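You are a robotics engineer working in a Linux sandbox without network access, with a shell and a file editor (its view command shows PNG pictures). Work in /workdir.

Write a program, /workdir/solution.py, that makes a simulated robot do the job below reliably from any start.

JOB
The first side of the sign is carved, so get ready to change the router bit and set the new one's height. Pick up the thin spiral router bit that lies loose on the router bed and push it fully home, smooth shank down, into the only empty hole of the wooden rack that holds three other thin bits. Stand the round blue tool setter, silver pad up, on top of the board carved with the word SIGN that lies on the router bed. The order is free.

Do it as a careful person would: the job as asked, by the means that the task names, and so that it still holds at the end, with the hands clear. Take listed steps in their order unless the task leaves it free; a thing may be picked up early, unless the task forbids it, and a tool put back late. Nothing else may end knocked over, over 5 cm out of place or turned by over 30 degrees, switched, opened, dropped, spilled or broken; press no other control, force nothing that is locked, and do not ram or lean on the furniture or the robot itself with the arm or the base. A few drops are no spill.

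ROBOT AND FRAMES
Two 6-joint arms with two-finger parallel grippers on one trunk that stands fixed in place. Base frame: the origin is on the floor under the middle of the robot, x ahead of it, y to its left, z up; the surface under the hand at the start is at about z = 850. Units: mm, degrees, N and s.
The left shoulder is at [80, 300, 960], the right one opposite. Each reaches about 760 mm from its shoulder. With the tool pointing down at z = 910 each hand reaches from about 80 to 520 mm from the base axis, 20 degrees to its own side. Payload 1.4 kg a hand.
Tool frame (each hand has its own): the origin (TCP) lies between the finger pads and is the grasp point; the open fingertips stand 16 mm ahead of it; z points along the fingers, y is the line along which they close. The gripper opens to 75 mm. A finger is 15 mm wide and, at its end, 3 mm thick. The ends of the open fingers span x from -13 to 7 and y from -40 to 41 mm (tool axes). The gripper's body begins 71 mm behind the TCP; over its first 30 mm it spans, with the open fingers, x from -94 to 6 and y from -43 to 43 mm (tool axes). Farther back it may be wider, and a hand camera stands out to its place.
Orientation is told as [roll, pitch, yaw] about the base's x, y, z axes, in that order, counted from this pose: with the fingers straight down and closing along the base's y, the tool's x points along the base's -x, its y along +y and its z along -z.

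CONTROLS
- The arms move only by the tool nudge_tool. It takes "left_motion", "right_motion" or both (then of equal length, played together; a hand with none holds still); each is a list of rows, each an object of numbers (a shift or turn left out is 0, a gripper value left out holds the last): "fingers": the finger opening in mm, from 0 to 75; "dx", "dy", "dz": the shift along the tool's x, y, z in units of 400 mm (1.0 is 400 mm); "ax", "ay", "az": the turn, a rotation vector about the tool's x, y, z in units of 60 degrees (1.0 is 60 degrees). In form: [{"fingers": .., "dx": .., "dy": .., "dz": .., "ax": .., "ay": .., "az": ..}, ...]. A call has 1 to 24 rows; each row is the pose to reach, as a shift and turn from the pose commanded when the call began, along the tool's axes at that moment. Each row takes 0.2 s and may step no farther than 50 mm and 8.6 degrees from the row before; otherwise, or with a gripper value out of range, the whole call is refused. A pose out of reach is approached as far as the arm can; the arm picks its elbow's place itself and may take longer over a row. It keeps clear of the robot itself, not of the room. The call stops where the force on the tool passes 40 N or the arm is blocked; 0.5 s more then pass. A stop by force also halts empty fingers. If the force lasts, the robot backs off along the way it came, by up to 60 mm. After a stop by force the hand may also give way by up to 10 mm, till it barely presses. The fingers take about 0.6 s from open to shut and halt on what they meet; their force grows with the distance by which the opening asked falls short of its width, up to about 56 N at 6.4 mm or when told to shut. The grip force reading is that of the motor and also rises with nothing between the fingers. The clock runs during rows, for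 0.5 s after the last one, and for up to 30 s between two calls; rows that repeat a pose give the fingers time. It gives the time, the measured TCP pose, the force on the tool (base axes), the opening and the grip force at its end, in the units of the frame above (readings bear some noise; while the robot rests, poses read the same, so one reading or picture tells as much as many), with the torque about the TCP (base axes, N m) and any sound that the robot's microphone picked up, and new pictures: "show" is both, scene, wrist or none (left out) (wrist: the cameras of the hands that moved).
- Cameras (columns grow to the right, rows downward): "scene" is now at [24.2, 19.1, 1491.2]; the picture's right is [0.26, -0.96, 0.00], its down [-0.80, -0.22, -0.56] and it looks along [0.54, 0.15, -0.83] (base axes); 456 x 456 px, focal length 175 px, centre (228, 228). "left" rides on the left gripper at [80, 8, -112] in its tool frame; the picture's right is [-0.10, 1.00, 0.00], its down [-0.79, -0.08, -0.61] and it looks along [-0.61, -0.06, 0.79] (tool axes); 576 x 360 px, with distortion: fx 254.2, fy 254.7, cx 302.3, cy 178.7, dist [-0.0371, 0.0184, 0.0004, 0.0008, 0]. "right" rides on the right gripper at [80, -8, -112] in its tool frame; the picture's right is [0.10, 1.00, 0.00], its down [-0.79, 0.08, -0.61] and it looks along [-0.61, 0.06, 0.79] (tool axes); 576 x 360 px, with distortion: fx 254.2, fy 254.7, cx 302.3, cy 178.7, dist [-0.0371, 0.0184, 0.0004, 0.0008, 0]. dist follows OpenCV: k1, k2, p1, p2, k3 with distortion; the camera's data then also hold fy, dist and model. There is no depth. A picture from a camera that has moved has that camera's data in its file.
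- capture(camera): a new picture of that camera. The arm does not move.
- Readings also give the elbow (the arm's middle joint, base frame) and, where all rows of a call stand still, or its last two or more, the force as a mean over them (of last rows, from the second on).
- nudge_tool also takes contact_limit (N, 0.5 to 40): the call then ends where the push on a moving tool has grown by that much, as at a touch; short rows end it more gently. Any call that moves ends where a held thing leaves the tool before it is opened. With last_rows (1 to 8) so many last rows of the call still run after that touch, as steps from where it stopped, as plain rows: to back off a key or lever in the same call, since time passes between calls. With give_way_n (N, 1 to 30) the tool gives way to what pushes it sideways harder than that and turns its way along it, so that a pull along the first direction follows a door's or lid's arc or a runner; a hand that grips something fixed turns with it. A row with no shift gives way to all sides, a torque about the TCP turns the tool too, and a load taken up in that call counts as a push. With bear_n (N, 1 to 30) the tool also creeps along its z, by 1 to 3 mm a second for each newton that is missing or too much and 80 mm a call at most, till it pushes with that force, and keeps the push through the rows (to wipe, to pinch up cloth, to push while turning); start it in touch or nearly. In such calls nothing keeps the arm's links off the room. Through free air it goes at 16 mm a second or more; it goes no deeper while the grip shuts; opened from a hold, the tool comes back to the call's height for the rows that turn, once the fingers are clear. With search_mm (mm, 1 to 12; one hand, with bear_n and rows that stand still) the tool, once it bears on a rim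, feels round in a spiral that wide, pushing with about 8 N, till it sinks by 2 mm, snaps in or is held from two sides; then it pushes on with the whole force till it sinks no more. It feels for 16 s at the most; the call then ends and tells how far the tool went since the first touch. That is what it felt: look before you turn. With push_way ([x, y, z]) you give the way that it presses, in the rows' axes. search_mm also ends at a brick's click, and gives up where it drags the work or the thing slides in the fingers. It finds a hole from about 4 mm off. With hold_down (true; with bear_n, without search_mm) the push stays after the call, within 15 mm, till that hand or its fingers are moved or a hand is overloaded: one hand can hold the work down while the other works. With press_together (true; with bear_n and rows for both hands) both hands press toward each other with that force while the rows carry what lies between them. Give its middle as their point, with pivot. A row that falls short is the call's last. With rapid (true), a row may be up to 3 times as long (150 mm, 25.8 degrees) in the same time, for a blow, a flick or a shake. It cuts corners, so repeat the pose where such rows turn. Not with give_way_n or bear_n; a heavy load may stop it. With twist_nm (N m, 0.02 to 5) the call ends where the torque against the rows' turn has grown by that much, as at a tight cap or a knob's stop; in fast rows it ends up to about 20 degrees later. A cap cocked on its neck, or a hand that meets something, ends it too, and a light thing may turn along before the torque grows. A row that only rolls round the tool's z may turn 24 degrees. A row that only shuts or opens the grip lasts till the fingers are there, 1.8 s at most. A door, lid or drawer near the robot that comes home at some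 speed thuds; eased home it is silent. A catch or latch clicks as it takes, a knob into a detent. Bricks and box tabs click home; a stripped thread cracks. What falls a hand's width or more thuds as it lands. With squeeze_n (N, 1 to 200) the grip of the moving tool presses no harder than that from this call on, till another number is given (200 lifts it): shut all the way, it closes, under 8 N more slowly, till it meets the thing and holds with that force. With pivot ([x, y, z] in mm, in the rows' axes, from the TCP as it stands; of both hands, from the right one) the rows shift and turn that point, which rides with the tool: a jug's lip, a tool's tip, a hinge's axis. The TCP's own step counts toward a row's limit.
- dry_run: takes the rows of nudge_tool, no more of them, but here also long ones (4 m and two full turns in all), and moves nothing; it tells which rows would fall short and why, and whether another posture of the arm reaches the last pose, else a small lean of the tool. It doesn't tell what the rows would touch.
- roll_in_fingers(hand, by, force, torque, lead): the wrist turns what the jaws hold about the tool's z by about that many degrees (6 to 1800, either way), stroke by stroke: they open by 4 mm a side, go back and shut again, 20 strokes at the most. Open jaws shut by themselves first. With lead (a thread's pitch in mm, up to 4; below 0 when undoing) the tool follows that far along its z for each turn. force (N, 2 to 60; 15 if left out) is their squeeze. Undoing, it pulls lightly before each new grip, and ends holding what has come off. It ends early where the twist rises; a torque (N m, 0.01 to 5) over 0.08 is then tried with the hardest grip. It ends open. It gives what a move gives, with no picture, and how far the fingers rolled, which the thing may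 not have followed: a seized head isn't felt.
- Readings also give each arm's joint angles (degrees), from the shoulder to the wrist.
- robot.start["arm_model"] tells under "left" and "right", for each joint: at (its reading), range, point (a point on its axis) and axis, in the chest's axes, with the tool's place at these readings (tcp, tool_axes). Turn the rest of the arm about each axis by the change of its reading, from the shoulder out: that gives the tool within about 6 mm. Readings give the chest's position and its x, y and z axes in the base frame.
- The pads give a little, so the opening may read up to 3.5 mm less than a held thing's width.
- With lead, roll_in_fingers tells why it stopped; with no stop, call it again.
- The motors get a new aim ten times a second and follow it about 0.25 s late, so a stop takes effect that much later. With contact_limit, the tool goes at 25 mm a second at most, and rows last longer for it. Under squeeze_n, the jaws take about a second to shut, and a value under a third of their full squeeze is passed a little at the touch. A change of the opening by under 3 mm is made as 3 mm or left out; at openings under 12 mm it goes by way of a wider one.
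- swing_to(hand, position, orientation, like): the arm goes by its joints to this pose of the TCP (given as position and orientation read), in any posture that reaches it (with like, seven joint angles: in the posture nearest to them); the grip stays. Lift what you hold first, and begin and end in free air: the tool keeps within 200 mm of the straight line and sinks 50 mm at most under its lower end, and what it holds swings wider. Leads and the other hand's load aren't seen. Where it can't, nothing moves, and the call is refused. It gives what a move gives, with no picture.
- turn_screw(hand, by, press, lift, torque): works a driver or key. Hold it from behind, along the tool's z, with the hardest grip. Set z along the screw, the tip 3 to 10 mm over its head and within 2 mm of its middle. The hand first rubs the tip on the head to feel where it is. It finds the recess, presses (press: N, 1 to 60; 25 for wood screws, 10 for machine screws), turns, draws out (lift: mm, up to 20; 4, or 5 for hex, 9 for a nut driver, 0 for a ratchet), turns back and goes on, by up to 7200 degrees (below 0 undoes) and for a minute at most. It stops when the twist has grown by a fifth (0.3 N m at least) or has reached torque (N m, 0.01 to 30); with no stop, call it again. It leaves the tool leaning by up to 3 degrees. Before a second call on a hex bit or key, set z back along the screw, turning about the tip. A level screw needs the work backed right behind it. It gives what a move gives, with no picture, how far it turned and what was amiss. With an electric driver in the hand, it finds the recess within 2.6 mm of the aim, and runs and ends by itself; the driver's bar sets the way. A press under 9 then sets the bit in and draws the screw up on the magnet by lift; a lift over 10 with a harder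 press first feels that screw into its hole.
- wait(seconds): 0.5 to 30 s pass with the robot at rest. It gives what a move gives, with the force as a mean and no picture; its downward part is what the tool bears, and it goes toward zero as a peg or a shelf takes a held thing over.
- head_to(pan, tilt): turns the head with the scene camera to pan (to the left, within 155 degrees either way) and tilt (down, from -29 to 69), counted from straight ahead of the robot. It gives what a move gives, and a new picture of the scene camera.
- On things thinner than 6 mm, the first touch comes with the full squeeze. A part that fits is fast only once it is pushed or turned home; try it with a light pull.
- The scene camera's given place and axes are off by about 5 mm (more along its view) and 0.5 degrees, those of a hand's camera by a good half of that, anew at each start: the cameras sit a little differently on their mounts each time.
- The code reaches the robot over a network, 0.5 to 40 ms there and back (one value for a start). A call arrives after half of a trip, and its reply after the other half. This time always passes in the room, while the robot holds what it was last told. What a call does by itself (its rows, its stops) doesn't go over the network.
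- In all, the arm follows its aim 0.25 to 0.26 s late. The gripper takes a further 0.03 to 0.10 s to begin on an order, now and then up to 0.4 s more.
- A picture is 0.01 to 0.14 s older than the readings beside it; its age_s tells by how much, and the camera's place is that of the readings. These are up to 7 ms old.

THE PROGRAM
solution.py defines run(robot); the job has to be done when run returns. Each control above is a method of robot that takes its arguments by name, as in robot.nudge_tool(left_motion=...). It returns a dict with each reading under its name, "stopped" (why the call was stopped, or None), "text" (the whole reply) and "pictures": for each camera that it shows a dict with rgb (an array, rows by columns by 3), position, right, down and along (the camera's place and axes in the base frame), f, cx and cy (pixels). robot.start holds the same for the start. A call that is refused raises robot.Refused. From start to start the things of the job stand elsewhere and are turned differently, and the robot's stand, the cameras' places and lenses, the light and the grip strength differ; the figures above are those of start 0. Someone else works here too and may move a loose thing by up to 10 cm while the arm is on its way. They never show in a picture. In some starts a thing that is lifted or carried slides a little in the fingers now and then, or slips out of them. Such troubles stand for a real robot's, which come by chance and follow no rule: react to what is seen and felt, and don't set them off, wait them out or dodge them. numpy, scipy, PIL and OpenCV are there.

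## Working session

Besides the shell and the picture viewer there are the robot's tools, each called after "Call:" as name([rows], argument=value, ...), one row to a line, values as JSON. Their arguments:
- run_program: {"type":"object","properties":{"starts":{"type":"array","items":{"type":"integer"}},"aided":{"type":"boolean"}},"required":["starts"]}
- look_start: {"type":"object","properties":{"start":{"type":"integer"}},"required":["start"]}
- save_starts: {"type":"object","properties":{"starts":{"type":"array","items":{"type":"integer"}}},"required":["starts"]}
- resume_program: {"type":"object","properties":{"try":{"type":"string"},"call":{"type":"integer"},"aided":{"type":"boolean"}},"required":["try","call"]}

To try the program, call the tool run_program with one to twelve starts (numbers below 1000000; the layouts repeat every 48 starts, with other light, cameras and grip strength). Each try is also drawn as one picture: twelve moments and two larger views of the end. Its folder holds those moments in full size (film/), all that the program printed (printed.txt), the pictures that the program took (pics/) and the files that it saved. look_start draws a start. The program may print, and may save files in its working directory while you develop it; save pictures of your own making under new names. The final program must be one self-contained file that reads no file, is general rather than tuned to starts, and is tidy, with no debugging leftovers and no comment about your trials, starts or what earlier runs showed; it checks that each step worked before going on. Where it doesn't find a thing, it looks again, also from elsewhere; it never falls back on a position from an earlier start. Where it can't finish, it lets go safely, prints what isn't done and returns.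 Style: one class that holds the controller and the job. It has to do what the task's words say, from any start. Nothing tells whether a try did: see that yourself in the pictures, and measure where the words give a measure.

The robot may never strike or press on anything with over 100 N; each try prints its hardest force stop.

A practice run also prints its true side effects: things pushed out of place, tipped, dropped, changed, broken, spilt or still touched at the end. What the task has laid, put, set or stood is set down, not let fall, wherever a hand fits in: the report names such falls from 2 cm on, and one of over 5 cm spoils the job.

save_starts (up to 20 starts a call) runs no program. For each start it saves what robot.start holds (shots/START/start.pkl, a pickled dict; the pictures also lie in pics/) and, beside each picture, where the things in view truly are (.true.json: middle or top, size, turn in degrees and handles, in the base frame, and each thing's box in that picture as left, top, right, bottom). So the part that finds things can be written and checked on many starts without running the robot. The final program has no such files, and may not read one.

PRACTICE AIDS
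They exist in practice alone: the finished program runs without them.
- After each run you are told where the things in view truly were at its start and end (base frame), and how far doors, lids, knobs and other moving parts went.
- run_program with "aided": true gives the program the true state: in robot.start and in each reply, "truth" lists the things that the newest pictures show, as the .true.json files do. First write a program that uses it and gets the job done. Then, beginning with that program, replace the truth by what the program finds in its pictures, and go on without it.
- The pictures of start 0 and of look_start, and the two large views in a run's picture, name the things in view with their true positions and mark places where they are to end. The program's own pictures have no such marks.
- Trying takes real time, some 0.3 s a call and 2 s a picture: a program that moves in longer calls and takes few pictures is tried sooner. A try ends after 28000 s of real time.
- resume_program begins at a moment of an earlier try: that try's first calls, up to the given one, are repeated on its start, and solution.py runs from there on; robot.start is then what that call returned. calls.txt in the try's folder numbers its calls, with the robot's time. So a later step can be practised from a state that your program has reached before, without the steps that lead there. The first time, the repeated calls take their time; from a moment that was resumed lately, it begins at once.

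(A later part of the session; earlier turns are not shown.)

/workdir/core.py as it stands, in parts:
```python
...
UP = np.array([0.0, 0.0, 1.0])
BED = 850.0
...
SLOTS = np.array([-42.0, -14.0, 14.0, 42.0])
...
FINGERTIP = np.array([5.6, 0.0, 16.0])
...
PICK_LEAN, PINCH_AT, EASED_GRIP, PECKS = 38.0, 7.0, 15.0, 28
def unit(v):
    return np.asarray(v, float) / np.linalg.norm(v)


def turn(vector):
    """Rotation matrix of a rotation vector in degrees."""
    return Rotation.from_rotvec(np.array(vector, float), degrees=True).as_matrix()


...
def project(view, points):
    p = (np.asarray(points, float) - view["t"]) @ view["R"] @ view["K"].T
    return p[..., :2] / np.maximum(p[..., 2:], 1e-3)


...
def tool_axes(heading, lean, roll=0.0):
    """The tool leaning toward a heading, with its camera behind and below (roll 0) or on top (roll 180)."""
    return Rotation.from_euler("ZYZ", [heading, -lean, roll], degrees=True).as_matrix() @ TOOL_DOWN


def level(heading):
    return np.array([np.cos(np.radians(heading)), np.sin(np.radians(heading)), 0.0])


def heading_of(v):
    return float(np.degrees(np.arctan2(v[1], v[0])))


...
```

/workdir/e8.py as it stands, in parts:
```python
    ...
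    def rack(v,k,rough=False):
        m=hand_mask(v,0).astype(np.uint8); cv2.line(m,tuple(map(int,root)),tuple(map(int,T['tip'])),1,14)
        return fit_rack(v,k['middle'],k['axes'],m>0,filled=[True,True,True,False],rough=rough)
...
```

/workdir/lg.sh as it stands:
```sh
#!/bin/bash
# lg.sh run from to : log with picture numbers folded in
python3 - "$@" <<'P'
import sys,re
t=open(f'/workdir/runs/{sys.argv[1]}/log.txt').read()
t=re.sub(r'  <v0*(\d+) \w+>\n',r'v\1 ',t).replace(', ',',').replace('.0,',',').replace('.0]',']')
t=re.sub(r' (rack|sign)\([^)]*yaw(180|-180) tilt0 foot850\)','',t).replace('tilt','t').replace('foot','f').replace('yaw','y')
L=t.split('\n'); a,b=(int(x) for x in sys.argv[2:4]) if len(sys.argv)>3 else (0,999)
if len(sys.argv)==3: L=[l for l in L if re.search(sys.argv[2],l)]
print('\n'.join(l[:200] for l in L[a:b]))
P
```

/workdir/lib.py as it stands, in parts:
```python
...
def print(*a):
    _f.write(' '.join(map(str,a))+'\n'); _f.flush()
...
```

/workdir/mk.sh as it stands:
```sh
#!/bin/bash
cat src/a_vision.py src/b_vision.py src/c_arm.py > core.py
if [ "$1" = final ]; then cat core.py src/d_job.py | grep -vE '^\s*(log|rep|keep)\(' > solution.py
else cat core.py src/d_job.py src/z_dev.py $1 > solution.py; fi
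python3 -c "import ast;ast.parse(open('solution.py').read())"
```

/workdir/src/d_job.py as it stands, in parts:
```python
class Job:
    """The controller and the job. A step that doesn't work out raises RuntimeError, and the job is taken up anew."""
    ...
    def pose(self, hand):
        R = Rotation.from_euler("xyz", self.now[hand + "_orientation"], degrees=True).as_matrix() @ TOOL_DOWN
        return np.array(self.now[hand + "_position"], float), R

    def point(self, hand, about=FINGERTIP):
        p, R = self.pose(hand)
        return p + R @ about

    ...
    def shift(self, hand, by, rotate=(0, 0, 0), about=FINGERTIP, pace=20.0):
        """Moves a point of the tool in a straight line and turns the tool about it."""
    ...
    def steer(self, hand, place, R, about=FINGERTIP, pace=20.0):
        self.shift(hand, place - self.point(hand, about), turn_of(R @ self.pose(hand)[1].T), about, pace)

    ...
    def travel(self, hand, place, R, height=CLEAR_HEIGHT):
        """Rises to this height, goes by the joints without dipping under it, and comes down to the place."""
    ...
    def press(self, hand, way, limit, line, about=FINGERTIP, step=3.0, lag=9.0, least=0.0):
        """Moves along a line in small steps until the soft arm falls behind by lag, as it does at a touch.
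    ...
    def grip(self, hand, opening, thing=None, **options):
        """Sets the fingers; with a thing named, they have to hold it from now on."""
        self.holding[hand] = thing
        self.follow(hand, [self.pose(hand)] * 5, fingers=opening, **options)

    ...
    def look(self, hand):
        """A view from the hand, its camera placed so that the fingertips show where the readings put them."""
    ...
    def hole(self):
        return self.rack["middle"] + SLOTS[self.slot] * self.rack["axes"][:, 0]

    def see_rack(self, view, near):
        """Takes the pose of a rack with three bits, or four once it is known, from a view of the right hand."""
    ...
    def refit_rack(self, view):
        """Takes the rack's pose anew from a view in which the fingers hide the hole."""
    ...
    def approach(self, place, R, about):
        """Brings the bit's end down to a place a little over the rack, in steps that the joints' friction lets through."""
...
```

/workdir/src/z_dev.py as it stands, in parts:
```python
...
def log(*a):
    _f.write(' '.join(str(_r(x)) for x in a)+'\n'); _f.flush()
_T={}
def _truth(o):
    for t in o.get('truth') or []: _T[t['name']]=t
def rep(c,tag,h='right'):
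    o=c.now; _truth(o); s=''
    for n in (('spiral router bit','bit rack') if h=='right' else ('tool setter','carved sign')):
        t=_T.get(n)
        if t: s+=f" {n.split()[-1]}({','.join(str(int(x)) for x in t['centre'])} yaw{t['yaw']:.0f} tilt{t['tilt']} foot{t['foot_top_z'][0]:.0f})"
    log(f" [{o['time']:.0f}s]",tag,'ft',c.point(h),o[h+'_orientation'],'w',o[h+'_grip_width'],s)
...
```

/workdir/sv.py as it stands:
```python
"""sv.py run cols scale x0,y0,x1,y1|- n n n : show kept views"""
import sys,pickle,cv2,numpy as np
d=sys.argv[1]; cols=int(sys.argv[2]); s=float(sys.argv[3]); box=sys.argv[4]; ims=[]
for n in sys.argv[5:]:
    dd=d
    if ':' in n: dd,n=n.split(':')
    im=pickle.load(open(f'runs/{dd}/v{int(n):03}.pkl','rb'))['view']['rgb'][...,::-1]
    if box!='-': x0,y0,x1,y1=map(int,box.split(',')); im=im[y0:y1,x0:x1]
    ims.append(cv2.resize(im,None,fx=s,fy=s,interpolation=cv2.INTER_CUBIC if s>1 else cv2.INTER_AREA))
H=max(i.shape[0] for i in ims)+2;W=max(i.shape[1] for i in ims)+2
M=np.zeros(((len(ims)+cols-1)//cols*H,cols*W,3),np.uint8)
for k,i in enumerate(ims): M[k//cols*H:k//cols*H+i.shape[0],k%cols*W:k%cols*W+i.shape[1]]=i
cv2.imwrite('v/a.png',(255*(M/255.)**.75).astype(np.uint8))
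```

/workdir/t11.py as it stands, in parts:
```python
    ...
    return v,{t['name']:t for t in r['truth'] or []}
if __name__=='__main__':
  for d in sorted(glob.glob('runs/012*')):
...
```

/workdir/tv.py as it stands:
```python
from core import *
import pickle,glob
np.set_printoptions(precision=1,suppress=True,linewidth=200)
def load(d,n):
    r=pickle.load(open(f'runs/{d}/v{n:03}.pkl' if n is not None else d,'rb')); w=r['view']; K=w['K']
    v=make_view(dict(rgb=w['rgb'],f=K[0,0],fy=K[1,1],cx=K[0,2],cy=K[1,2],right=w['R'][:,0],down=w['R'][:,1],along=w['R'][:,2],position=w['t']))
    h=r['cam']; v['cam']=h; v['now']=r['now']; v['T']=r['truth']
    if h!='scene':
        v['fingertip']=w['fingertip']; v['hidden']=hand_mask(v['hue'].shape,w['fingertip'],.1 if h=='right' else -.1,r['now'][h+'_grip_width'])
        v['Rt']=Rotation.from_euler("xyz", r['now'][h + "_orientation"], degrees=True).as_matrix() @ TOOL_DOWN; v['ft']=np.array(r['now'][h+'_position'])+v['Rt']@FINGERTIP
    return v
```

```bash
cd /workdir && cat > pk.py <<'E'
import sys,re
for run in sys.argv[1:]:
    t=open(f'runs/{run}/log.txt').read(); print('==',run)
    cur=''
    for l in t.split('\n'):
        m=re.match(r'peck (\d+) off \[([^,]+), ([^,]+),.*aim \[([^,]+), ([^,]+),.* z (\S+) height (\S+)',l)
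        if m:
            print(cur,f'off {float(m[2]):.1f},{float(m[3]):.1f} h{float(m[7]):.0f}'); cur=f'{m[1]} aim {float(m[4]):.1f},{float(m[5]):.1f}'
        m=re.match(r'   steps \[(.*)\]',l)
        if m: cur+=' n%d'%len(m[1].split(','))
        m=re.match(r'   landed \[(.*)\]',l)
        if m: cur+=' land '+','.join('%.1f'%float(x) for x in m[1].split(','))
        m=re.match(r' \[\d+s\] (   |top) ft .*\] \[(.*)\] w (\S+)  bit\((\S+) yaw(\S+) tilt(\S+)',l)
        if m: cur+=f' o{m[2].replace(" ","")} w{m[3]} b{m[4]} t{m[6]}'
        if l.startswith('TROU') or l.startswith('depth'): print(cur,'|',l[:60]); cur=''
E
python3 pk.py 030_start6 030_start12 | grep -v 'loose bit' | cut -c1-110
```

```text
== 030_start6
 o-14.5,46.9,103.5 w1.4 b484,-270,889 t176 off 5.8,6.8 h4
0 aim 0.0,-0.0 n8 land 0.5,-1.0,0.3 off -0.4,0.8 h3
1 aim 0.2,-0.3 n10 land 1.7,-1.7,-0.2 off 1.2,-1.9 h3
2 aim 0.1,-0.2 n12 land 0.7,0.1,0.5 off 0.7,-0.8 h3
3 aim 0.0,-0.0 n12 land 1.8,-1.1,-0.6 off 1.3,-1.0 h3
4 aim 0.0,-0.0 n9 land 0.3,-0.2,-0.1 off 0.3,0.1 h3
5 aim -0.2,-0.1 n10 land 0.4,-0.5,-0.3 off -0.0,0.1 h3
6 aim -0.2,-0.5 n8 land -0.1,-0.9,-0.3 off -0.7,-1.3 h3
7 aim -0.2,-0.2 n8 land 0.3,-0.2,-0.1 off 0.1,-1.2 h2
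8 aim -0.5,0.3 n9 land 0.8,-0.6,-0.2 off 0.3,-0.8 h3
9 aim -0.5,0.5 n9 land 0.7,-0.4,-0.2 off 0.0,1.3 h3
10 aim -0.6,0.2 n10 land 0.6,0.1,-0.3 off -0.2,0.3 h3
11 aim -0.9,0.9 n11 land 1.6,-2.1,-0.8 off 0.7,-1.1 h1
12 aim -0.9,0.9 n15 land 1.8,-1.6,-1.9 off 0.3,-1.2 h1
13 aim -0.9,0.9 n10 land 0.6,-0.1,-2.3 off -0.3,0.8 h0
14 aim -0.7,0.0 n10 land 0.9,0.2,-1.6 off -0.3,0.8 h-0
15 aim -0.6,-0.1 n8 land 0.6,-0.1,-0.8 off 0.1,-0.2 h-1
16 aim -1.0,1.1 n7 land -0.3,-1.2,-0.9 off -1.4,-0.4 h-1
17 aim -1.1,1.2 n11 land 0.1,0.6,-1.0 off -1.0,1.1 h-2
18 aim -0.8,-0.1 n10 land 0.3,0.0,-1.1 off -0.7,0.9 h-2
19 aim -0.7,-0.2 | TROUBLE the right arm stopped: stopped in row 2 (right hand)
== 030_start12
 | TROUBLE the left arm stopped: stopped in row 5 (left hand): 
 o0.9,47.5,114.9 w1.1 b479,-273,889 t175 off -0.6,5.7 h-3
0 aim 0.0,-0.0 n11 land 0.6,0.1,-0.1 off 0.5,0.1 h2
1 aim -0.2,0.1 n9 land 1.0,0.5,-0.2 off 0.8,0.2 h2
2 aim -0.3,0.2 n9 land 0.1,0.3,0.0 off -0.2,0.5 h-1
3 aim 0.1,-0.6 n14 land 1.8,-1.1,-0.3 off 1.6,-0.6 h-2
4 aim 0.1,-0.6 n10 land 0.1,-0.1,0.0 off 0.3,-1.1 h0
5 aim -0.2,-0.2 n9 land 1.1,-0.6,-0.2 off 0.9,-1.2 h-0
6 aim -0.2,-0.2 n10 land 0.2,-0.5,0.0 off -0.1,-0.8 h0
7 aim -0.5,0.6 n8 land -0.1,-0.0,-0.1 off -0.5,0.1 h1
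8 aim -0.5,1.1 n9 land 1.0,-0.7,-0.2 off 0.4,1.4 h-3
9 aim -0.6,1.1 n9 land 0.7,-0.3,-0.4 off 0.2,0.8 h1
10 aim -0.7,1.1 n11 land 1.0,-0.7,-1.1 off 0.3,0.2 h-0
11 aim -0.7,1.1 n13 land 2.1,-1.7,-1.4 off 1.0,0.6 h-3
12 aim -0.7,1.1 n9 land 0.2,-0.0,-1.3 off -0.3,0.9 h-5
13 aim -0.8,1.3 n8 land 1.2,-1.2,-1.0 off 0.2,0.3 h-3
14 aim -0.8,1.3 n11 land 1.0,-0.4,-1.0 off 0.2,-0.7 h-3
15 aim -0.8,1.3 n11 land 0.5,0.1,-1.4 off -0.2,0.7 h-3
16 aim -0.8,1.4 n8 land 0.7,-0.1,-1.6 off -0.3,2.0 h-4
17 aim -0.9,1.1 | TROUBLE the right arm stopped: stopped in row 2 (right hand)
 o2.8,50.5,116.4 w1.5 b480,-272,889 t178 off -0.7,4.1 h1
0 aim 0.0,-0.0 n11 land 1.1,-0.4,0.3 off 0.8,1.0 h2
1 aim 0.0,-0.1 n10 land -0.2,-0.1,-0.0 off -0.0,-0.3 h2
2 aim -0.2,0.5 n8 land 0.1,-0.2,0.1 off -0.4,-0.8 h3
3 aim -0.2,0.6 n6 land -0.8,0.3,-0.0 off -0.7,0.7 h0
4 aim 0.1,0.3 n10 land 1.4,-0.7,-0.0 off 1.0,0.9 h1
5 aim 0.0,0.2 n9 land 1.2,0.4,0.1 off 1.0,0.6 h1
6 aim 0.0,0.2 n9 land 0.4,0.1,0.0 off 0.6,0.5 h2
7 aim 0.5,-0.8 n9 land -0.0,-0.5,0.1 off 0.6,-1.6 h3
8 aim -0.2,0.3 n8 land 0.7,0.6,-0.0 off 0.8,-0.1 h-1
9 aim -0.3,0.5 n10 land 1.2,0.1,-0.0 off 0.6,0.9 h2
10 aim -0.4,0.4 n13 land 1.0,-1.6,-0.2 off 0.4,0.2 h1
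11 aim -0.4,0.8 n14 land 1.4,-0.5,-0.6 off 0.4,0.6 h1
12 aim -0.5,1.0 n10 land 0.5,-0.7,-0.2 off -0.1,0.5 h3
13 aim 0.4,-0.9 n11 land 0.6,0.1,-0.2 off 0.9,-1.2 h3
14 aim -0.5,1.3 n8 land 0.8,0.2,-0.1 off -0.0,0.9 h2
15 aim 0.1,-0.8 n8 land 0.6,-0.1,0.1 off 0.9,0.2 h3
16 aim -0.7,1.4 n8 land 0.6,-1.0,0.2 off -0.4,-0.4 h4
17 aim -0.7,1.4 n8 land -0.0,-0.4,0.1 off -0.7,0.7 h-0
18 aim -0.6,1.6 n10 land 0.7,-0.7,-0.2 off -0.2,2.3 h3
19 aim 0.3,-1.1 n9 land 0.3,0.1,0.0 off 0.7,-1.6 h3
20 aim -0.7,1.5 n7 land 0.3,0.0,-0.2 off -0.5,1.1 h-0
21 aim 0.2,-0.9 n11 land 1.5,-0.2,-0.3 off 1.6,0.2 h2
22 aim 0.2,-0.9 n10 land 1.0,-0.3,-0.3 off 1.1,-1.2 h3
23 aim 0.1,-0.9 n9 land -0.3,-0.6,-0.3 off -0.0,-1.2 h2
24 aim -0.8,1.6 n8 land 0.3,-0.3,-0.1 off -0.8,-0.0 h4
25 aim -0.8,1.6 n9 land 0.6,0.3,0.1 off -0.3,1.6 h1
26 aim 0.3,-0.7 n11 land 0.5,-0.2,0.1 off 0.8,0.5 h3
27 aim 0.3,-0.7 n10 land 0.0,-0.3,-0.0 | TROUBLE the bit didn't find the hole
```

```bash
cd /workdir && for s in 6 12; do grep -E '^ \[[0-9]+s\] +(top)? ft' runs/030_start$s/log.txt | sed -E 's/.*\] \[(.*)\] w (\S+) +bit\((\S+) yaw(\S+) tilt(\S+).*/\2:\3:t\5/' | tr '\n' ' '; echo; echo; done; python3 sv.py 030_start6 6 6 286,118,322,160 14 15 17 18 19 23 27 29 31 33 35 37
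```

```text
1.4:484,-270,889:t176 1.3:478,-276,889:t175 1.3:480,-278,889:t172 1.3:479,-277,889:t170 1.3:480,-277,889:t169 1.3:479,-276,889:t168 1.3:479,-276,889:t167 1.3:478,-277,889:t166 1.3:479,-277,889:t165 1.3:479,-276,889:t164 1.3:479,-274,889:t163 1.3:479,-275,889:t163 1.3:479,-275,888:t160 1.3:479,-274,888:t155 1.3:478,-272,888:t153 1.3:478,-272,887:t152 1.3:479,-273,887:t150 1.3:477,-273,887:t149 1.3:478,-272,887:t148 1.3:478,-272,887:t147 

1.1:479,-273,889:t175 1.1:480,-279,889:t173 1.1:480,-279,889:t173 1.1:479,-278,889:t173 1.1:480,-279,889:t172 1.1:479,-280,889:t170 1.1:479,-280,889:t170 1.1:479,-279,889:t169 1.1:478,-278,889:t168 1.1:479,-276,889:t166 1.1:478,-276,889:t164 1.1:478,-276,888:t161 1.1:479,-276,888:t158 1.1:478,-275,888:t157 1.1:478,-275,888:t155 1.1:478,-276,888:t153 1.1:477,-274,887:t151 1.1:477,-273,887:t149 1.5:480,-272,889:t178 1.5:481,-276,889:t175 1.5:480,-278,889:t175 1.5:480,-278,889:t175 1.5:480,-277,889:t175 1.5:481,-276,889:t175 1.5:482,-277,889:t174 1.5:481,-277,889:t174 1.5:481,-279,889:t174 1.5:481,-278,889:t174 1.5:481,-276,889:t174 1.5:480,-277,889:t173 1.5:481,-277,889:t171 1.5:481,-276,889:t170 1.5:481,-278,889:t169 1.5:481,-276,889:t169 1.5:482,-277,889:t169 1.5:481,-277,889:t168 1.5:480,-276,889:t169 1.5:481,-275,889:t168 1.5:482,-279,889:t168 1.5:481,-276,889:t168 1.5:483,-277,889:t168 1.5:482,-278,889:t167 1.5:481,-278,889:t166 1.5:481,-277,889:t166 1.5:481,-276,889:t166 1.5:482,-277,889:t166 1.5:482,-278,889:t166 
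```

View /workdir/v/a.png

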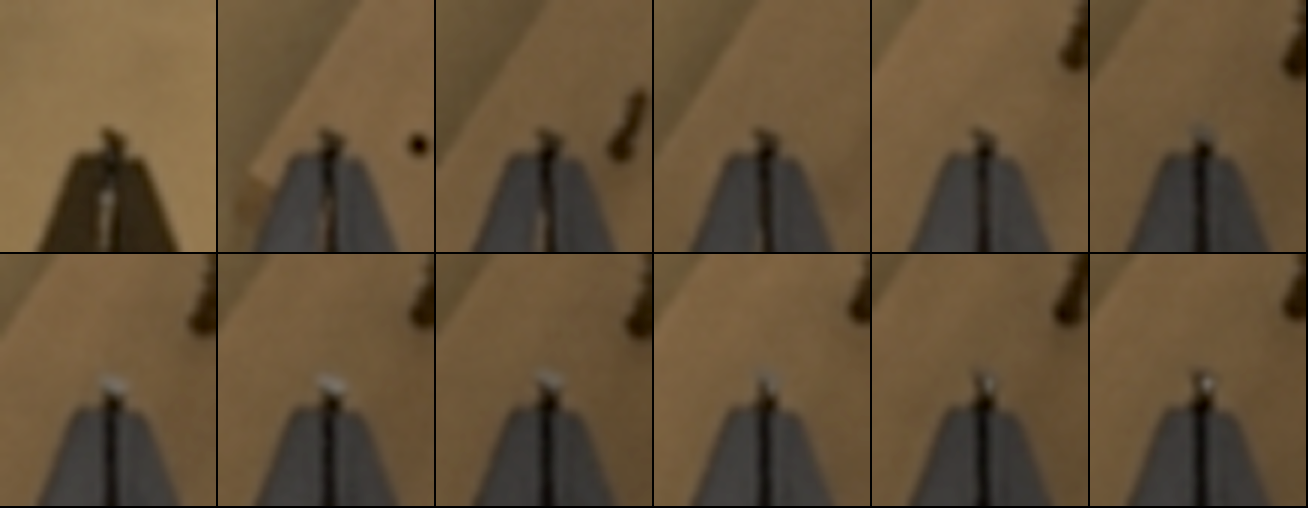

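```bash
cd /workdir && cat > slit.py <<'E'
from tv import *
import sys,re
def held_views(run):
    t=open(f'runs/{run}/log.txt').read(); out=[]; lying=None
    for l in t.split('\n'):
        if l.startswith('lying'): lying=np.array(eval(l[6:])); k=0
        if l.startswith(('TROU','depth')): lying=None
        m=re.match(r'  <v(\d+) right',l)
        if m and lying is not None and abs(lying[0,0])<12:
            out.append((int(m[1]),k,FINGERTIP + lying * [1, 0, 1] / np.linalg.norm(unit(lying[1] - lying[0]) * [1, 0, 1]))); k+=1
    return out
if __name__=='__main__':
    rows=[]
    for run in sys.argv[2:]:
        ims=[]
        hv=held_views(run)
        for k in eval(sys.argv[1]):
            im=np.zeros((56*5,20*5,3),np.uint8)
            if k<len(hv):
                n,_,held=hv[k]; v=load(run,n); u0,v0=np.round(v['fingertip']).astype(int)-[11,9]
                c=v['rgb'][v0:v0+56,u0:u0+20]; c=(255*(c/np.percentile(c,97)).clip(0,1)**.8).astype(np.uint8)
                im=cv2.resize(c[...,::-1],None,fx=5,fy=5,interpolation=cv2.INTER_CUBIC)
                p=(project(v,v['ft']+v['Rt']@(held[1]-FINGERTIP))-[u0,v0]+.5)*5
                cv2.line(im,(0,int(p[1])),(14,int(p[1])),(0,255,0),1); cv2.line(im,(int(p[0]),270),(int(p[0]),280),(0,255,0),1)
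                cv2.putText(im,f'{run[9:]}:{n}',(0,12),0,.4,(255,255,255))
            ims.append(im)
        rows.append(np.hstack(ims))
    per=max(1,1400//rows[0].shape[1])
    while len(rows)%per: rows.append(rows[0]*0)
    cv2.imwrite('v/a.png',np.vstack([np.hstack(rows[i:i+per]) for i in range(0,len(rows),per)]))
E
python3 slit.py '[0,1,3,4,5,8,12]' 030_start6 030_start12 030_start13 030_start17 029_start1 029_start2 029_start4 028_start34
```

```text
(no output)
```

View /workdir/v/a.png

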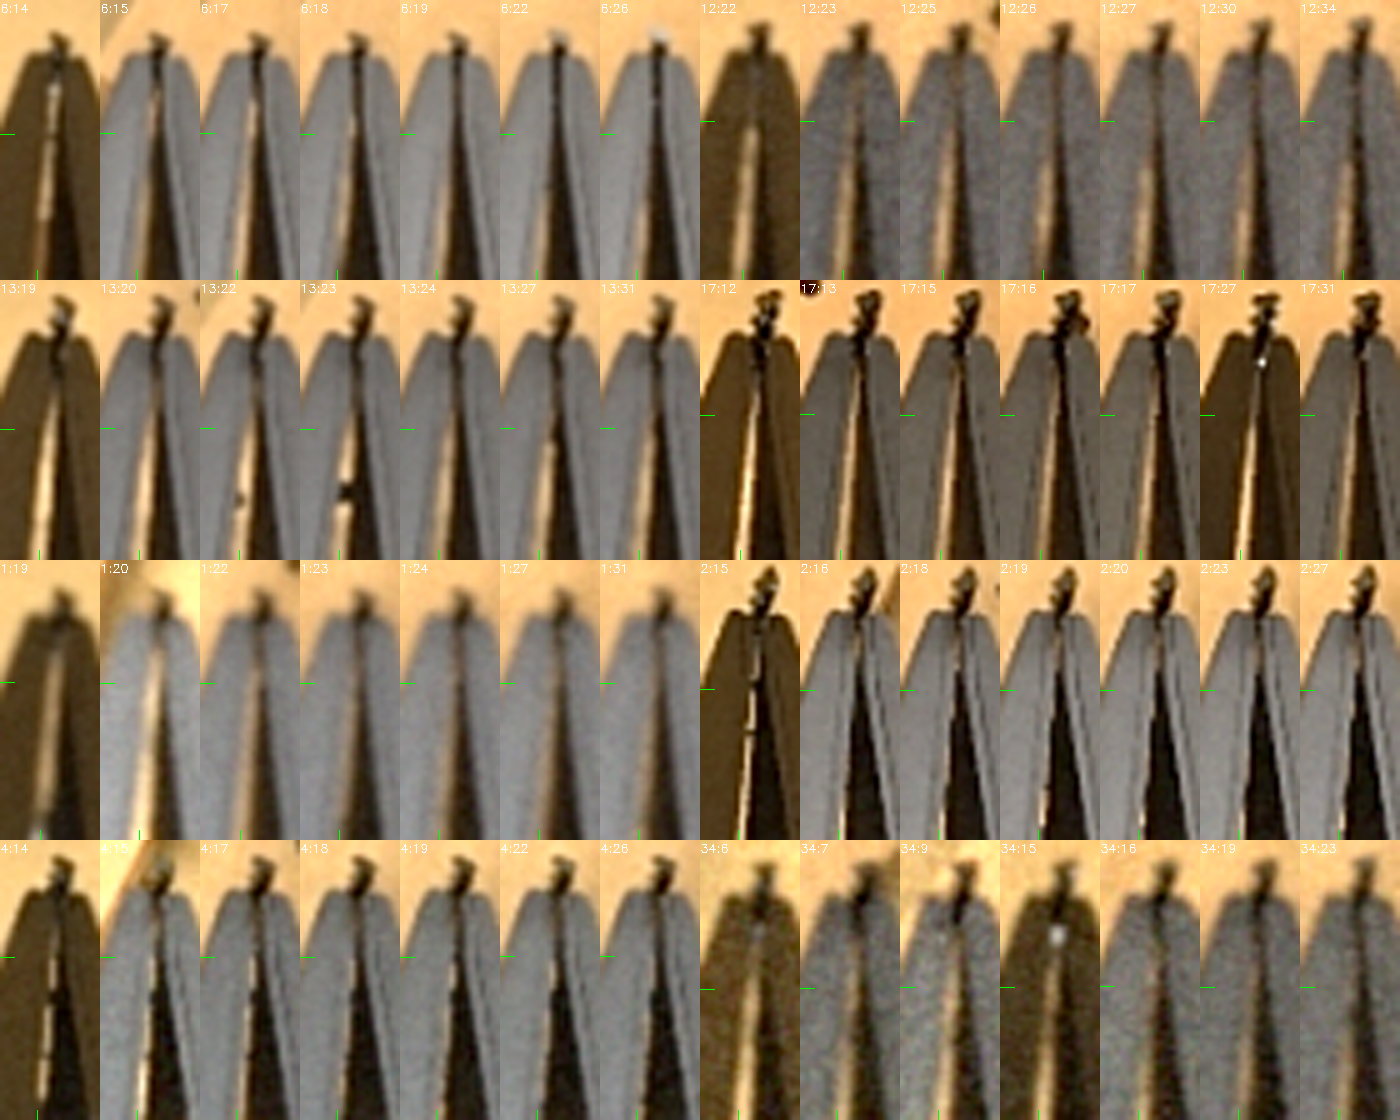

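```bash
cd /workdir && cat > t_box.py <<'E'
from slit import *
for run in sys.argv[1:]:
    o=[]
    for n,k,held in held_views(run):
        v=load(run,n); t=v['T'].get('spiral router bit')
        if not o and run==sys.argv[1]: print(t)
        p=project(v,v['ft']+v['Rt']@(held[1]-FINGERTIP))
        b=t.get('box') or t.get('box_px') or [0]*4
        o.append(f"{b[1]},{b[3]}")
    print(run,'pred',p,' '.join(o))
E
python3 t_box.py 030_start6 030_start12; ls runs/030_start6 | head -8; ls runs/030_start6/pics | head -5
```

```text
{'name': 'spiral router bit', 'centre': [468.0, -104.0, 868.0], 'size': [3.0, 3.0, 38.0], 'yaw': 82.0, 'tilt': 89, 'foot_top_z': [866.0, 870.0]}
030_start6 pred [299.9 159.4] 0,0 0,0 0,0 0,0 0,0 0,0 0,0 0,0 0,0 0,0 0,0 0,0 0,0 0,0 0,0 0,0 0,0 0,0 0,0 0,0 0,0 0,0 0,0 0,0
030_start12 pred [294.1 166.9] 0,0 0,0 0,0 0,0 0,0 0,0 0,0 0,0 0,0 0,0 0,0 0,0 0,0 0,0 0,0 0,0 0,0 0,0 0,0 0,0 0,0 0,0 0,0 0,0 0,0 0,0 0,0 0,0 0,0 0,0 0,0 0,0 0,0 0,0 0,0 0,0 0,0 0,0 0,0 0,0 0,0 0,0 0,0 0,0 0,0 0,0 0,0 0,0 0,0 0,0 0,0 0,0 0,0 0,0
calls.txt
film
film.png
log.txt
pics
printed.txt
solution.py
v001.pkl
000_left.json
000_left.png
000_right.json
000_right.png
000_scene.json
```

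```bash
cd /workdir && cat > src/x_peck.py <<'E'
Job.stand_setter=lambda self,attempt:None
def _find(self,about,R):
    fw=level(heading_of(R[:,2])); sd=np.cross(UP,fw); F=np.array([fw,sd,UP])
    beside = self.hole() + 8 * self.rack["axes"][:, 0] * np.sign(SLOTS[self.slot])
    self.steer("right", beside + 20 * UP, R, about, pace=5)
    def tilt():
        self.now=dict(self.now,truth=self.robot.capture(camera='right')['truth']); _truth(self.now); t=_T['spiral router bit']
        return t['tilt'],t['centre'][:2],self.now['right_orientation']
    log('before',tilt())
    here = self.press("right", -UP, 42, beside, about, step=1.5, lag=6.0)
    log('first',tilt())
    mouth=here.copy()
    for k in KS:
        for i in range(6):
            self.shift("right", 22 * UP, pace=8)
            self.approach(mouth + 4 * UP, R, about)
            still,tr=0,[]
            for _ in range(36):
                before=self.point("right",about); off=mouth-before
                low=off[2]>-0.6
                self.shift("right", np.r_[(-1.2*k*fw)[:2] if low else np.clip(0.7*off[:2],-.8,.8),-1.2],pace=0.8)
                here=self.point("right",about); tr.append(F@(here-mouth))
                still=still+1 if before[2]-here[2]<.35 else 0
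                if 1.2*still>=max(3.5,1.5*self.jerk)+5*(off[2]<-1.5): break
            log('k',k,tilt(),' '.join('%.1f,%.1f,%.1f'%tuple(p) for p in tr[-6:]))
    self.shift("right", 40 * UP, pace=8)
    raise SystemExit
Job.find_hole=_find
KS=(1.0,0.5,0.0)
def run(robot):
    try: Job(robot).run()
    except SystemExit: pass
E
./mk.sh src/x_peck.py
```

```text
(no output)
```

Call:
run_program(starts=[6,12], aided=true)

```text
start 6: the program ran to its end; ended at 435 s after 458 calls; force stops 0; side effects: bit is still touched; picture: runs/031_start6/film.png
truly, at the start (base frame, mm): front bit rack hole top [480.0, -278.0, 854.0], turned 180.0 degrees; tool setter middle [528.0, 107.0, 858.0], turned -98.0 degrees; carved sign middle [463.0, 277.0, 856.0], turned 170.0 degrees; engraving router bit middle [480.0, -306.0, 873.0], turned 180.0 degrees; bit rack middle [480.0, -320.0, 860.0], turned 180.0 degrees; ball-nose router bit middle [480.0, -334.0, 873.0], turned 180.0 degrees; tool setter pad middle [528.0, 107.0, 868.0], slid to -0.0 (shut 0.0, open 3.0); forward jog key middle [620.0, -453.0, 903.0], slid to -0.0 (shut 0.0, open 3.0); left jog key middle [645.0, -426.0, 903.0], slid to -0.0 (shut 0.0, open 3.0); locating pin middle [610.0, -125.0, 876.0], turned -90.0 degrees; collet spanner middle [673.0, -348.0, 852.0], turned 0.0 degrees; hold-down clamp middle [661.0, 171.0, 860.0], turned 91.0 degrees; down jog key middle [616.0, -508.0, 903.0], slid to -0.0 (shut 0.0, open 3.0); locating pin middle [640.0, -125.0, 876.0], turned -90.0 degrees; right jog key middle [645.0, -480.0, 903.0], slid to -0.0 (shut 0.0, open 3.0); back jog key middle [670.0, -453.0, 903.0], slid to -0.0 (shut 0.0, open 3.0)
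truly, at the end (base frame, mm): spiral router bit middle [480.0, -268.0, 911.0], turned -131.0 degrees; front bit rack hole top [482.0, -279.0, 854.0], turned 179.0 degrees; tool setter middle [528.0, 107.0, 858.0], turned -98.0 degrees; carved sign middle [463.0, 277.0, 856.0], turned 170.0 degrees; engraving router bit middle [482.0, -307.0, 873.0], turned 179.0 degrees; bit rack middle [481.0, -321.0, 860.0], turned 179.0 degrees; ball-nose router bit middle [481.0, -335.0, 873.0], turned 179.0 degrees; fine router bit middle [481.0, -363.0, 873.0], turned 179.0 degrees; locating pin middle [610.0, -125.0, 876.0], turned -90.0 degrees; locating pin middle [640.0, -125.0, 876.0], turned -90.0 degrees; pin block middle [655.0, -125.0, 860.0], turned -90.0 degrees; collet spanner middle [673.0, -348.0, 852.0], turned 0.0 degrees; locating pin middle [670.0, -125.0, 876.0], turned -90.0 degrees; marker pen middle [744.0, -228.0, 859.0], turned -84.0 degrees; program dial middle [635.0, -565.0, 909.0], turned to 180.0 degrees (shut 0.0, open 180.0); tool setter pad middle [528.0, 107.0, 868.0], slid to -0.0 (shut 0.0, open 3.0)
truly, parts that move: tool setter pad slides from 0 (shut) to 3 (open) mm: -0 at the start, -0 to -0 on the way, -0 at the end; forward jog key slides from 0 (shut) to 3 (open) mm: -0 at the start, -0 to -0 on the way, -0 at the end; left jog key slides from 0 (shut) to 3 (open) mm: -0 at the start, -0 to -0 on the way, -0 at the end; down jog key slides from 0 (shut) to 3 (open) mm: -0 at the start, -0 to -0 on the way, -0 at the end; right jog key slides from 0 (shut) to 3 (open) mm: -0 at the start, -0 to -0 on the way, -0 at the end; back jog key slides from 0 (shut) to 3 (open) mm: -0 at the start, -0 to -0 on the way, -0 at the end; up jog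 key slides from 0 (shut) to 3 (open) mm: -0 at the start, -0 to -0 on the way, -0 at the end; program dial turns from 0 (shut) to 180 (open) degrees: 180 at the start, 180 to 180 on the way, 180 at the end

start 12: the program ran to its end; ended at 414 s after 433 calls; force stops 0; side effects: bit is still touched; picture: runs/031_start12/film.png
truly, at the start (base frame, mm): spiral router bit middle [469.0, -180.0, 852.0], turned 90.0 degrees; front bit rack hole top [480.0, -278.0, 854.0], turned 180.0 degrees; tool setter middle [511.0, 64.0, 858.0], turned 144.0 degrees; carved sign middle [559.0, 324.0, 856.0], turned -91.0 degrees; engraving router bit middle [480.0, -306.0, 873.0], turned 180.0 degrees; bit rack middle [480.0, -320.0, 860.0], turned 180.0 degrees; ball-nose router bit middle [480.0, -334.0, 873.0], turned 180.0 degrees; tool setter pad middle [511.0, 64.0, 868.0], slid to -0.0 (shut 0.0, open 3.0); forward jog key middle [620.0, -453.0, 903.0], slid to -0.0 (shut 0.0, open 3.0); locating pin middle [610.0, -125.0, 876.0], turned -90.0 degrees; collet spanner middle [673.0, -348.0, 852.0], turned 0.0 degrees; wing nut middle [659.0, 171.0, 876.0], turned -90.0 degrees; hold-down clamp middle [661.0, 171.0, 860.0], turned 91.0 degrees; locating pin middle [640.0, -125.0, 876.0], turned -90.0 degrees; down jog key middle [616.0, -508.0, 903.0], slid to -0.0 (shut 0.0, open 3.0); right jog key middle [645.0, -480.0, 903.0], slid to -0.0 (shut 0.0, open 3.0)
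truly, at the end (base frame, mm): spiral router bit middle [475.0, -273.0, 916.0], turned -132.0 degrees; front bit rack hole top [481.0, -279.0, 854.0], turned 180.0 degrees; tool setter middle [511.0, 64.0, 858.0], turned 144.0 degrees; carved sign middle [559.0, 324.0, 856.0], turned -91.0 degrees; engraving router bit middle [481.0, -307.0, 873.0], turned 180.0 degrees; bit rack middle [481.0, -321.0, 860.0], turned 180.0 degrees; ball-nose router bit middle [480.0, -335.0, 873.0], turned 180.0 degrees; fine router bit middle [480.0, -363.0, 873.0], turned 180.0 degrees; locating pin middle [610.0, -125.0, 876.0], turned -90.0 degrees; locating pin middle [640.0, -125.0, 876.0], turned -90.0 degrees; collet spanner middle [673.0, -348.0, 852.0], turned 0.0 degrees; pin block middle [655.0, -125.0, 860.0], turned -90.0 degrees; left jog key middle [645.0, -426.0, 903.0], slid to -0.0 (shut 0.0, open 3.0); forward jog key middle [620.0, -453.0, 903.0], slid to -0.0 (shut 0.0, open 3.0); locating pin middle [670.0, -125.0, 876.0], turned -90.0 degrees; right jog key middle [645.0, -480.0, 903.0], slid to -0.0 (shut 0.0, open 3.0)
truly, parts that move: tool setter pad slides from 0 (shut) to 3 (open) mm: -0 at the start, -0 to -0 on the way, -0 at the end; forward jog key slides from 0 (shut) to 3 (open) mm: -0 at the start, -0 to -0 on the way, -0 at the end; down jog key slides from 0 (shut) to 3 (open) mm: -0 at the start, -0 to -0 on the way, -0 at the end; right jog key slides from 0 (shut) to 3 (open) mm: -0 at the start, -0 to -0 on the way, -0 at the end; back jog key slides from 0 (shut) to 3 (open) mm: -0 at the start, -0 to -0 on the way, -0 at the end; left jog key slides from 0 (shut) to 3 (open) mm: -0 at the start, -0 to -0 on the way, -0 at the end; home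 key slides from 0 (shut) to 3 (open) mm: -0 at the start, -0 to -0 on the way, -0 at the end; up jog key slides from 0 (shut) to 3 (open) mm: -0 at the start, -0 to -0 on the way, -0 at the end
```

```bash
cd /workdir && for s in 6 12; do ./lg.sh 031_start$s '^k |before|first|TROU|lying|pinched' | cut -c1-150; done
```

```text
lying [[3.78,-0.7,-5.3],[-25.26,-0.36,19.24]]
 [79s] pinched ft [456.8,-166,861.7] [2.1,-40.4,-4.7] w 1.4  bit(470,-175,852 y90 t90 f849)
before [177,[481,-274],[-13.1,47.4,104.4]]
first [177,[482,-270],[-13.8,47.7,104.2]]
k 1.0 [175,[482,-269],[-15.4,46.5,102.6]] -0.1,0.3,0.9 -0.3,0.6,0.5 -0.5,0.7,0.5 -1.1,1,0.5 -1.7,1.2,0.7 -1.6,1.1,0.4
k 1.0 [175,[483,-269],[-15.3,46.4,103.2]] 0.3,0.7,2.6 -0.4,-0.1,1.1 0.2,0.2,0.9 -0.1,0.5,0.8 0.3,0.4,1.1 0.5,0.5,1.1
k 1.0 [175,[483,-270],[-16,47,102.3]] 0.1,0.2,1.2 0.2,0.8,0.8 0.7,0.7,0.9 0.3,0.9,0.9 0.2,1,0.6 0.7,0.8,0.6
k 1.0 [174,[482,-269],[-15.3,46.4,103.2]] -0,1,2.2 0.4,-0.1,1.1 -0.1,0.1,1.1 0.3,0.1,0.9 0.2,0.2,1.0 0.7,0.2,0.8
k 1.0 [174,[482,-269],[-15.3,46.5,103]] -0.1,0.2,2.4 0.2,0,0.8 0.5,0,0.9 0.2,0.1,0.8 -0.1,0.3,0.6 0.1,0.4,0.6
k 1.0 [174,[482,-269],[-16.5,47.4,101.7]] -0.5,0.8,0.5 -0.8,0.9,0.1 -1.2,1.1,-0.1 -1.3,1.1,-0.1 -1.5,0.9,-0.0 -1.6,0.8,-0.2
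k 0.5 [173,[482,-269],[-14.4,46.6,104]] 0.1,-0.8,1.3 -0.2,-0.5,0.8 -0.2,-0.5,0.7 0.2,-0.4,0.5 -0.5,-0.1,0.5 -0.8,0.3,0.6
k 0.5 [173,[481,-270],[-14.8,46.9,103.4]] 0,-1,1.4 -0.5,-1,0.7 -0.1,-1.3,0.4 -0.1,-1.2,0.2 -0.4,-1,0.4 -0.4,-0.7,0.0
k 0.5 [173,[482,-269],[-15.7,47.1,102.6]] -1.1,0.7,0.7 -0.2,0.2,0.3 -0.4,0.4,0.2 -0.7,0.6,0.3 -0.3,0.7,0.2 -0.7,0.9,0.2
k 0.5 [171,[482,-269],[-16.3,47.1,102.2]] 0.2,1.1,1.1 0.3,0.9,0.7 0.3,0.9,0.7 0.9,0.8,0.7 1.3,0.9,0.3 0.9,1.1,0.2
k 0.5 [170,[482,-268],[-14.9,46.2,103.3]] -0.3,0,2.1 0.1,0.4,0.5 -0.3,0.6,0.4 -0.8,0.8,0.5 -1.1,0.9,0.4 -1.1,1.2,0.1
k 0.5 [170,[481,-269],[-15.1,46.3,103.1]] -0.2,0.1,1.8 -0.4,-0.6,0.6 -0.5,-0.6,0.4 -0.2,-0.7,0.4 -0.2,-0.5,0.2 -0.6,-0.1,0.2
k 0.0 [168,[483,-269],[-15.9,47.4,102.6]] 0.3,0.2,0.5 1.1,0.4,-0.0 1.4,0.4,-0.2 1.2,0.9,-0.3 1.6,1.1,-0.2 2.3,1.2,-0.2
k 0.0 [167,[481,-268],[-14.9,46.6,103.1]] 0,0.6,2.5 -0.5,-0.6,0.6 -0.1,-0.6,0.3 -0.1,-0.5,0.2 0.3,-0.6,0.1 0.8,-0.4,-0.1
k 0.0 [166,[481,-268],[-15.1,46.7,102.9]] -0.4,-0.4,0.4 -0.2,0,-0.0 0,0.1,-0.1 -0.1,0.4,-0.3 -0.1,0.5,-0.3 0.3,0.3,-0.4
k 0.0 [166,[481,-268],[-14.9,46.9,103.4]] 0.1,-0.3,0.7 0.3,0.2,0.1 0.3,0.2,0.1 0.1,0.3,-0.0 0.5,0.3,-0.2 0.4,0.7,-0.3
k 0.0 [165,[481,-267],[-15,46.4,103.4]] 0.4,0.4,0.6 -0.1,0.2,0.1 -0.1,0.2,0.1 -0.3,0.3,0.0 0,0.4,-0.1 -0.4,0.6,-0.2
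k 0.0 [165,[481,-268],[-15.1,46.6,103.2]] -0.7,0.1,0.7 0.4,-0.1,0.0 0.1,0.1,-0.1 0.8,-0.2,-0.2 0.8,0.1,-0.2 1,0.3,-0.4
TROUBLE the fingers didn't get astride the bit
lying [[4.08,3.57,-5.75],[-24.24,3.26,19.22]]
 [83s] pinched ft [403.7,-238.2,850.7] [-1.8,-40.3,20.3] w 1.5  bit(414,-236,852 y106 t90 f849)
before [177,[478,-277],[2.2,46.8,115.9]]
first [177,[477,-274],[1.1,47.3,115.2]]
k 1.0 [176,[477,-273],[0.1,47.1,114.2]] -0.3,0.1,1.5 0.2,0.1,1.0 -0,-0.1,0.4 -0.9,0.3,0.4 -1.4,0.6,0.2 -1.5,0.6,0.1
k 1.0 [176,[477,-273],[-0.3,46.6,113.8]] -0.1,0.3,1.9 0.7,0.6,1.4 0.7,-0.5,0.8 0.4,-0.4,0.7 0.3,-0.3,0.6 0.4,-0.3,0.5
k 1.0 [176,[477,-273],[0,47,114.5]] -0.1,0.3,3.2 0,-0.1,2.0 -0.3,-0.1,0.3 -0.6,0.2,0.2 -1.1,0.4,0.2 -1,0.4,0.0
k 1.0 [176,[477,-273],[-0.6,46.9,114]] -0.3,0.4,2.3 0.1,0.4,1.4 -0,-0.1,0.5 -0.8,0.1,0.4 -1.4,0.4,0.5 -1.5,0.5,0.5
k 1.0 [175,[477,-273],[-0.9,46.9,113.7]] 0.1,-0.3,1.7 -0.6,-0.1,1.3 -0.2,0.3,0.5 -0.8,0.3,0.4 -1.7,0.8,0.1 -1.8,0.9,0.1
k 1.0 [176,[477,-273],[-0.8,47,113.8]] -0.5,-1,1.7 -0.2,0.2,1.5 -0.2,0.4,0.5 -1.1,0.6,0.4 -1.4,0.7,0.4 -1.6,0.8,0.1
k 0.5 [175,[477,-273],[-0.7,46.6,113.7]] -0.1,0,1.7 0.1,-0.3,0.9 0,0.1,0.4 -0.4,0.2,0.3 -0.4,0.3,0.2 -0.3,0.5,0.2
k 0.5 [175,[478,-273],[-0.9,46.9,113.7]] 0.1,-0,1.0 0.1,0.4,0.6 -0.4,0.7,0.2 -0.6,0.8,0.1 -1.2,1,0.2 -0.7,0.9,0.1
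k 0.5 [175,[477,-273],[-0.4,46.9,114.1]] -0.1,0.9,2.9 -0.4,-0.4,1.1 -0.2,-0.1,0.6 -0.8,0.2,0.3 -1.1,0.3,0.3 -0.8,0.3,0.3
k 0.5 [175,[477,-273],[-0.6,46.8,114]] 0.4,-0.2,1.5 0.1,-0.1,1.1 -0.4,-0.2,0.3 -0.5,-0.2,0.3 -0.6,-0,0.2 -1.1,0.1,0.1
k 0.5 [175,[478,-273],[-1,47,113.6]] -0.2,0.2,2.2 -0.4,0.9,1.7 0.3,0.8,0.4 -0.2,0.9,0.4 -1.4,1.1,0.3 -0.8,1.1,0.2
k 0.5 [175,[477,-273],[-0.6,46.7,113.9]] -0.2,0.8,2.9 -0.1,1,2.4 -0.1,-0.2,0.7 0.2,-0.2,0.5 -0.1,-0.2,0.4 -0.3,0,0.3
k 0.0 [175,[477,-273],[-0.7,46.9,113.8]] -0.4,-0.2,2.4 -0.2,0.6,2.1 -0.1,0.2,0.5 0.2,0.2,0.4 0.4,0.4,0.2 0.2,0.5,0.3
k 0.0 [175,[477,-273],[-0.4,47.2,114.1]] 0,0.8,1.4 -0,0.8,1.1 -0.1,0,0.3 0,-0,0.2 0.2,0.1,0.3 0.1,0.3,0.2
k 0.0 [175,[477,-273],[0.2,46.8,114.1]] 0.3,-1,2.6 0.4,-1,1.6 0.7,-0.9,0.4 0.6,-0.8,0.4 0.5,-0.7,0.2 0.7,-0.7,0.1
k 0.0 [174,[477,-273],[-0.4,46.8,114.2]] -0.3,0.4,1.5 -0.2,0.8,1.4 0.1,0.1,0.6 0,0.1,0.5 0.1,0.2,0.4 0.1,0.3,0.4
k 0.0 [174,[477,-274],[0.1,47.5,114.6]] -0,-1,0.4 0.1,-1,0.3 -0.5,-0.6,-0.1 0.3,-0.4,0.1 1.1,-0.3,-0.0 1.4,-0.3,0.0
k 0.0 [172,[478,-272],[-0.2,46.5,114.2]] 0.1,1.2,2.8 -0.1,-0,1.6 -0.2,-0.7,0.7 0.1,-0,0.4 -0,0.8,0.2 -0,0.8,0.2
```

```bash
cd /workdir && grep -h -E "at bit|pinched" runs/029_*/log.txt runs/030_*/log.txt runs/031_*/log.txt | grep -B1 pinched | grep -v '^--' | sed -E 's/.*ft \[(.*)\] \[(.*)\] w (\S+) +bit\((\S+) yaw(\S+).*/\1, \2, \3, \4, \5/' | python3 -c "
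import sys,numpy as np
np.set_printoptions(precision=1,suppress=True,linewidth=200)
a=np.array([[float(x) for x in l.split(',')] for l in sys.stdin]); d=a[1::2]-a[::2]; d[:,6]=a[1::2,6]; print(d)"
```

```text
[[   4.6   -4.3   -0.2   -1.2   -1.3    0.1    1.4    5.    -6.     0.    -2. ]
 [   3.3   -2.9    0.6   -0.8   -1.2    0.     1.3    4.    -8.     0.  -181. ]
 [   3.2   -3.4   -0.1   -1.    -1.2    0.     1.3    3.    -5.     0.     0. ]
 [   4.9    3.9    0.2    1.3   -1.5   -0.7    1.4    4.     6.     0.     0. ]
 [   1.6    5.6    0.4    1.7   -0.7   -0.4    1.3    1.     8.     0.    -2. ]
 [   2.1    3.9   -0.4    1.1   -0.6   -0.3    1.4    2.     5.     1.    -3. ]
 [   2.1   -2.7   -0.1   -1.1   -0.8    0.3    1.4    2.    -3.     0.     0. ]
 [   5.5    6.6    0.8    0.9   -1.4   -0.1    1.4    4.     8.     0.     1. ]
 [   3.2    7.     0.     1.6   -0.6   -0.5    1.5    4.     9.     0.     1. ]
 [   2.5    2.6   -0.2    0.9   -0.8   -0.5    1.5    2.     4.     0.     0. ]
 [   4.5   -3.6    0.6   -1.    -1.    -0.1    1.1    6.    -6.    -1.     2. ]
 [   0.7    0.4   -0.3    0.5   -0.1    0.     1.9    1.     1.     0.    -1. ]
 [   2.3    0.     0.1   -0.7    0.     0.3    1.5    2.     0.     1.     2. ]
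 [   1.5   -5.2   -0.4   -1.4   -0.2    0.     1.6    3.    -6.     0.     0. ]
 [   2.3    3.9    0.5    1.3   -0.9   -0.2    1.4    2.     6.     0.     5. ]
 [   4.9   -1.1   -0.1   -0.5   -1.3   -0.3    1.6    4.    -2.     0.    -2. ]
 [   2.4   -1.8   -0.1   -0.3   -0.7    0.1    1.4    2.    -2.     1.     2. ]
 [   1.3   -2.    -0.1   -0.4   -0.8    0.2    1.3    1.    -2.     1.     1. ]
 [   1.3    2.9   -0.6    1.2   -0.3   -0.6    1.3    1.     2.     1.    -4. ]
 [   4.5   -3.     0.3   -1.4   -1.2    0.5    1.5    5.    -7.     1.    -1. ]
 [   2.1    3.5    0.     1.2   -0.8   -0.5    1.4    1.     5.     0.     0. ]]
```

```bash
cd /workdir && cat > src/x_deep.py <<'E'
exec(open('/workdir/src/x_peck.py').read()) if False else None
_pinch=Job.pinch_bit
def _deep(self,ends,at,heading,lean):
    held=_pinch(self,ends,at,heading,lean)
    def target():
        ax=self.rack['axes']; across=ax[:,1]*np.sign(ax[0,1]); out=ax[:,0]*np.sign(SLOTS[self.slot])
        return self.hole()+4*out-25*across, across
    place,across=target(); R=tool_axes(heading_of(across),PICK_LEAN)
    self.travel('right',place+35*UP-15*across,R,BED+55)
    self.see_rack(self.look('right'),self.rack['middle']); rep(self,'d0')
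    for h in (12,5):
        place,across=target()
        self.steer('right',place+h*UP,R,pace=5)
        self.refit_rack(self.look('right')); place,across=target()
        axes=self.pose('right')[1]; d=axes@unit(held[1]-held[0])
        R=turn(np.clip(np.degrees(np.cross(d,across)),-10,10))@axes
        log('deep off',(self.point('right')-place),np.degrees(np.cross(d,across))); rep(self,'d1')
    self.steer('right',place+5*UP,R,pace=3)
    for _ in range(14):
        off=place-self.point('right')
        if off[2]>-0.8: break
        self.shift('right',np.r_[.7*off[:2],max(.8*off[2],-2)],pace=1.5)
    self.refit_rack(self.look('right')); place,across=target(); log('deep off',(self.point('right')-place)); rep(self,'d2')
    self.grip('right',12)
    self.look('right'); rep(self,'d3')
    for _ in range(10):
        off=place-4*UP-self.point('right')
        if off[2]>-0.8: break
        self.shift('right',np.r_[.5*off[:2],-1.5],pace=1.5)
    self.refit_rack(self.look('right')); place,across=target(); log('deep off',(self.point('right')-place)); rep(self,'d4')
    self.grip('right',0,'bit',squeeze_n=200)
    self.look('right'); rep(self,'d5')
    self.shift('right',40*UP,pace=4); self.look('right'); rep(self,'d6')
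    return held+4*self.pose('right')[1].T@UP*[1,0,1]
Job.pinch_bit=_deep
KS=(0.0,0.0,0.0)
E
sed -i 1d src/x_deep.py; ./mk.sh "src/x_peck.py src/x_deep.py"
```

```text
(no output)
```

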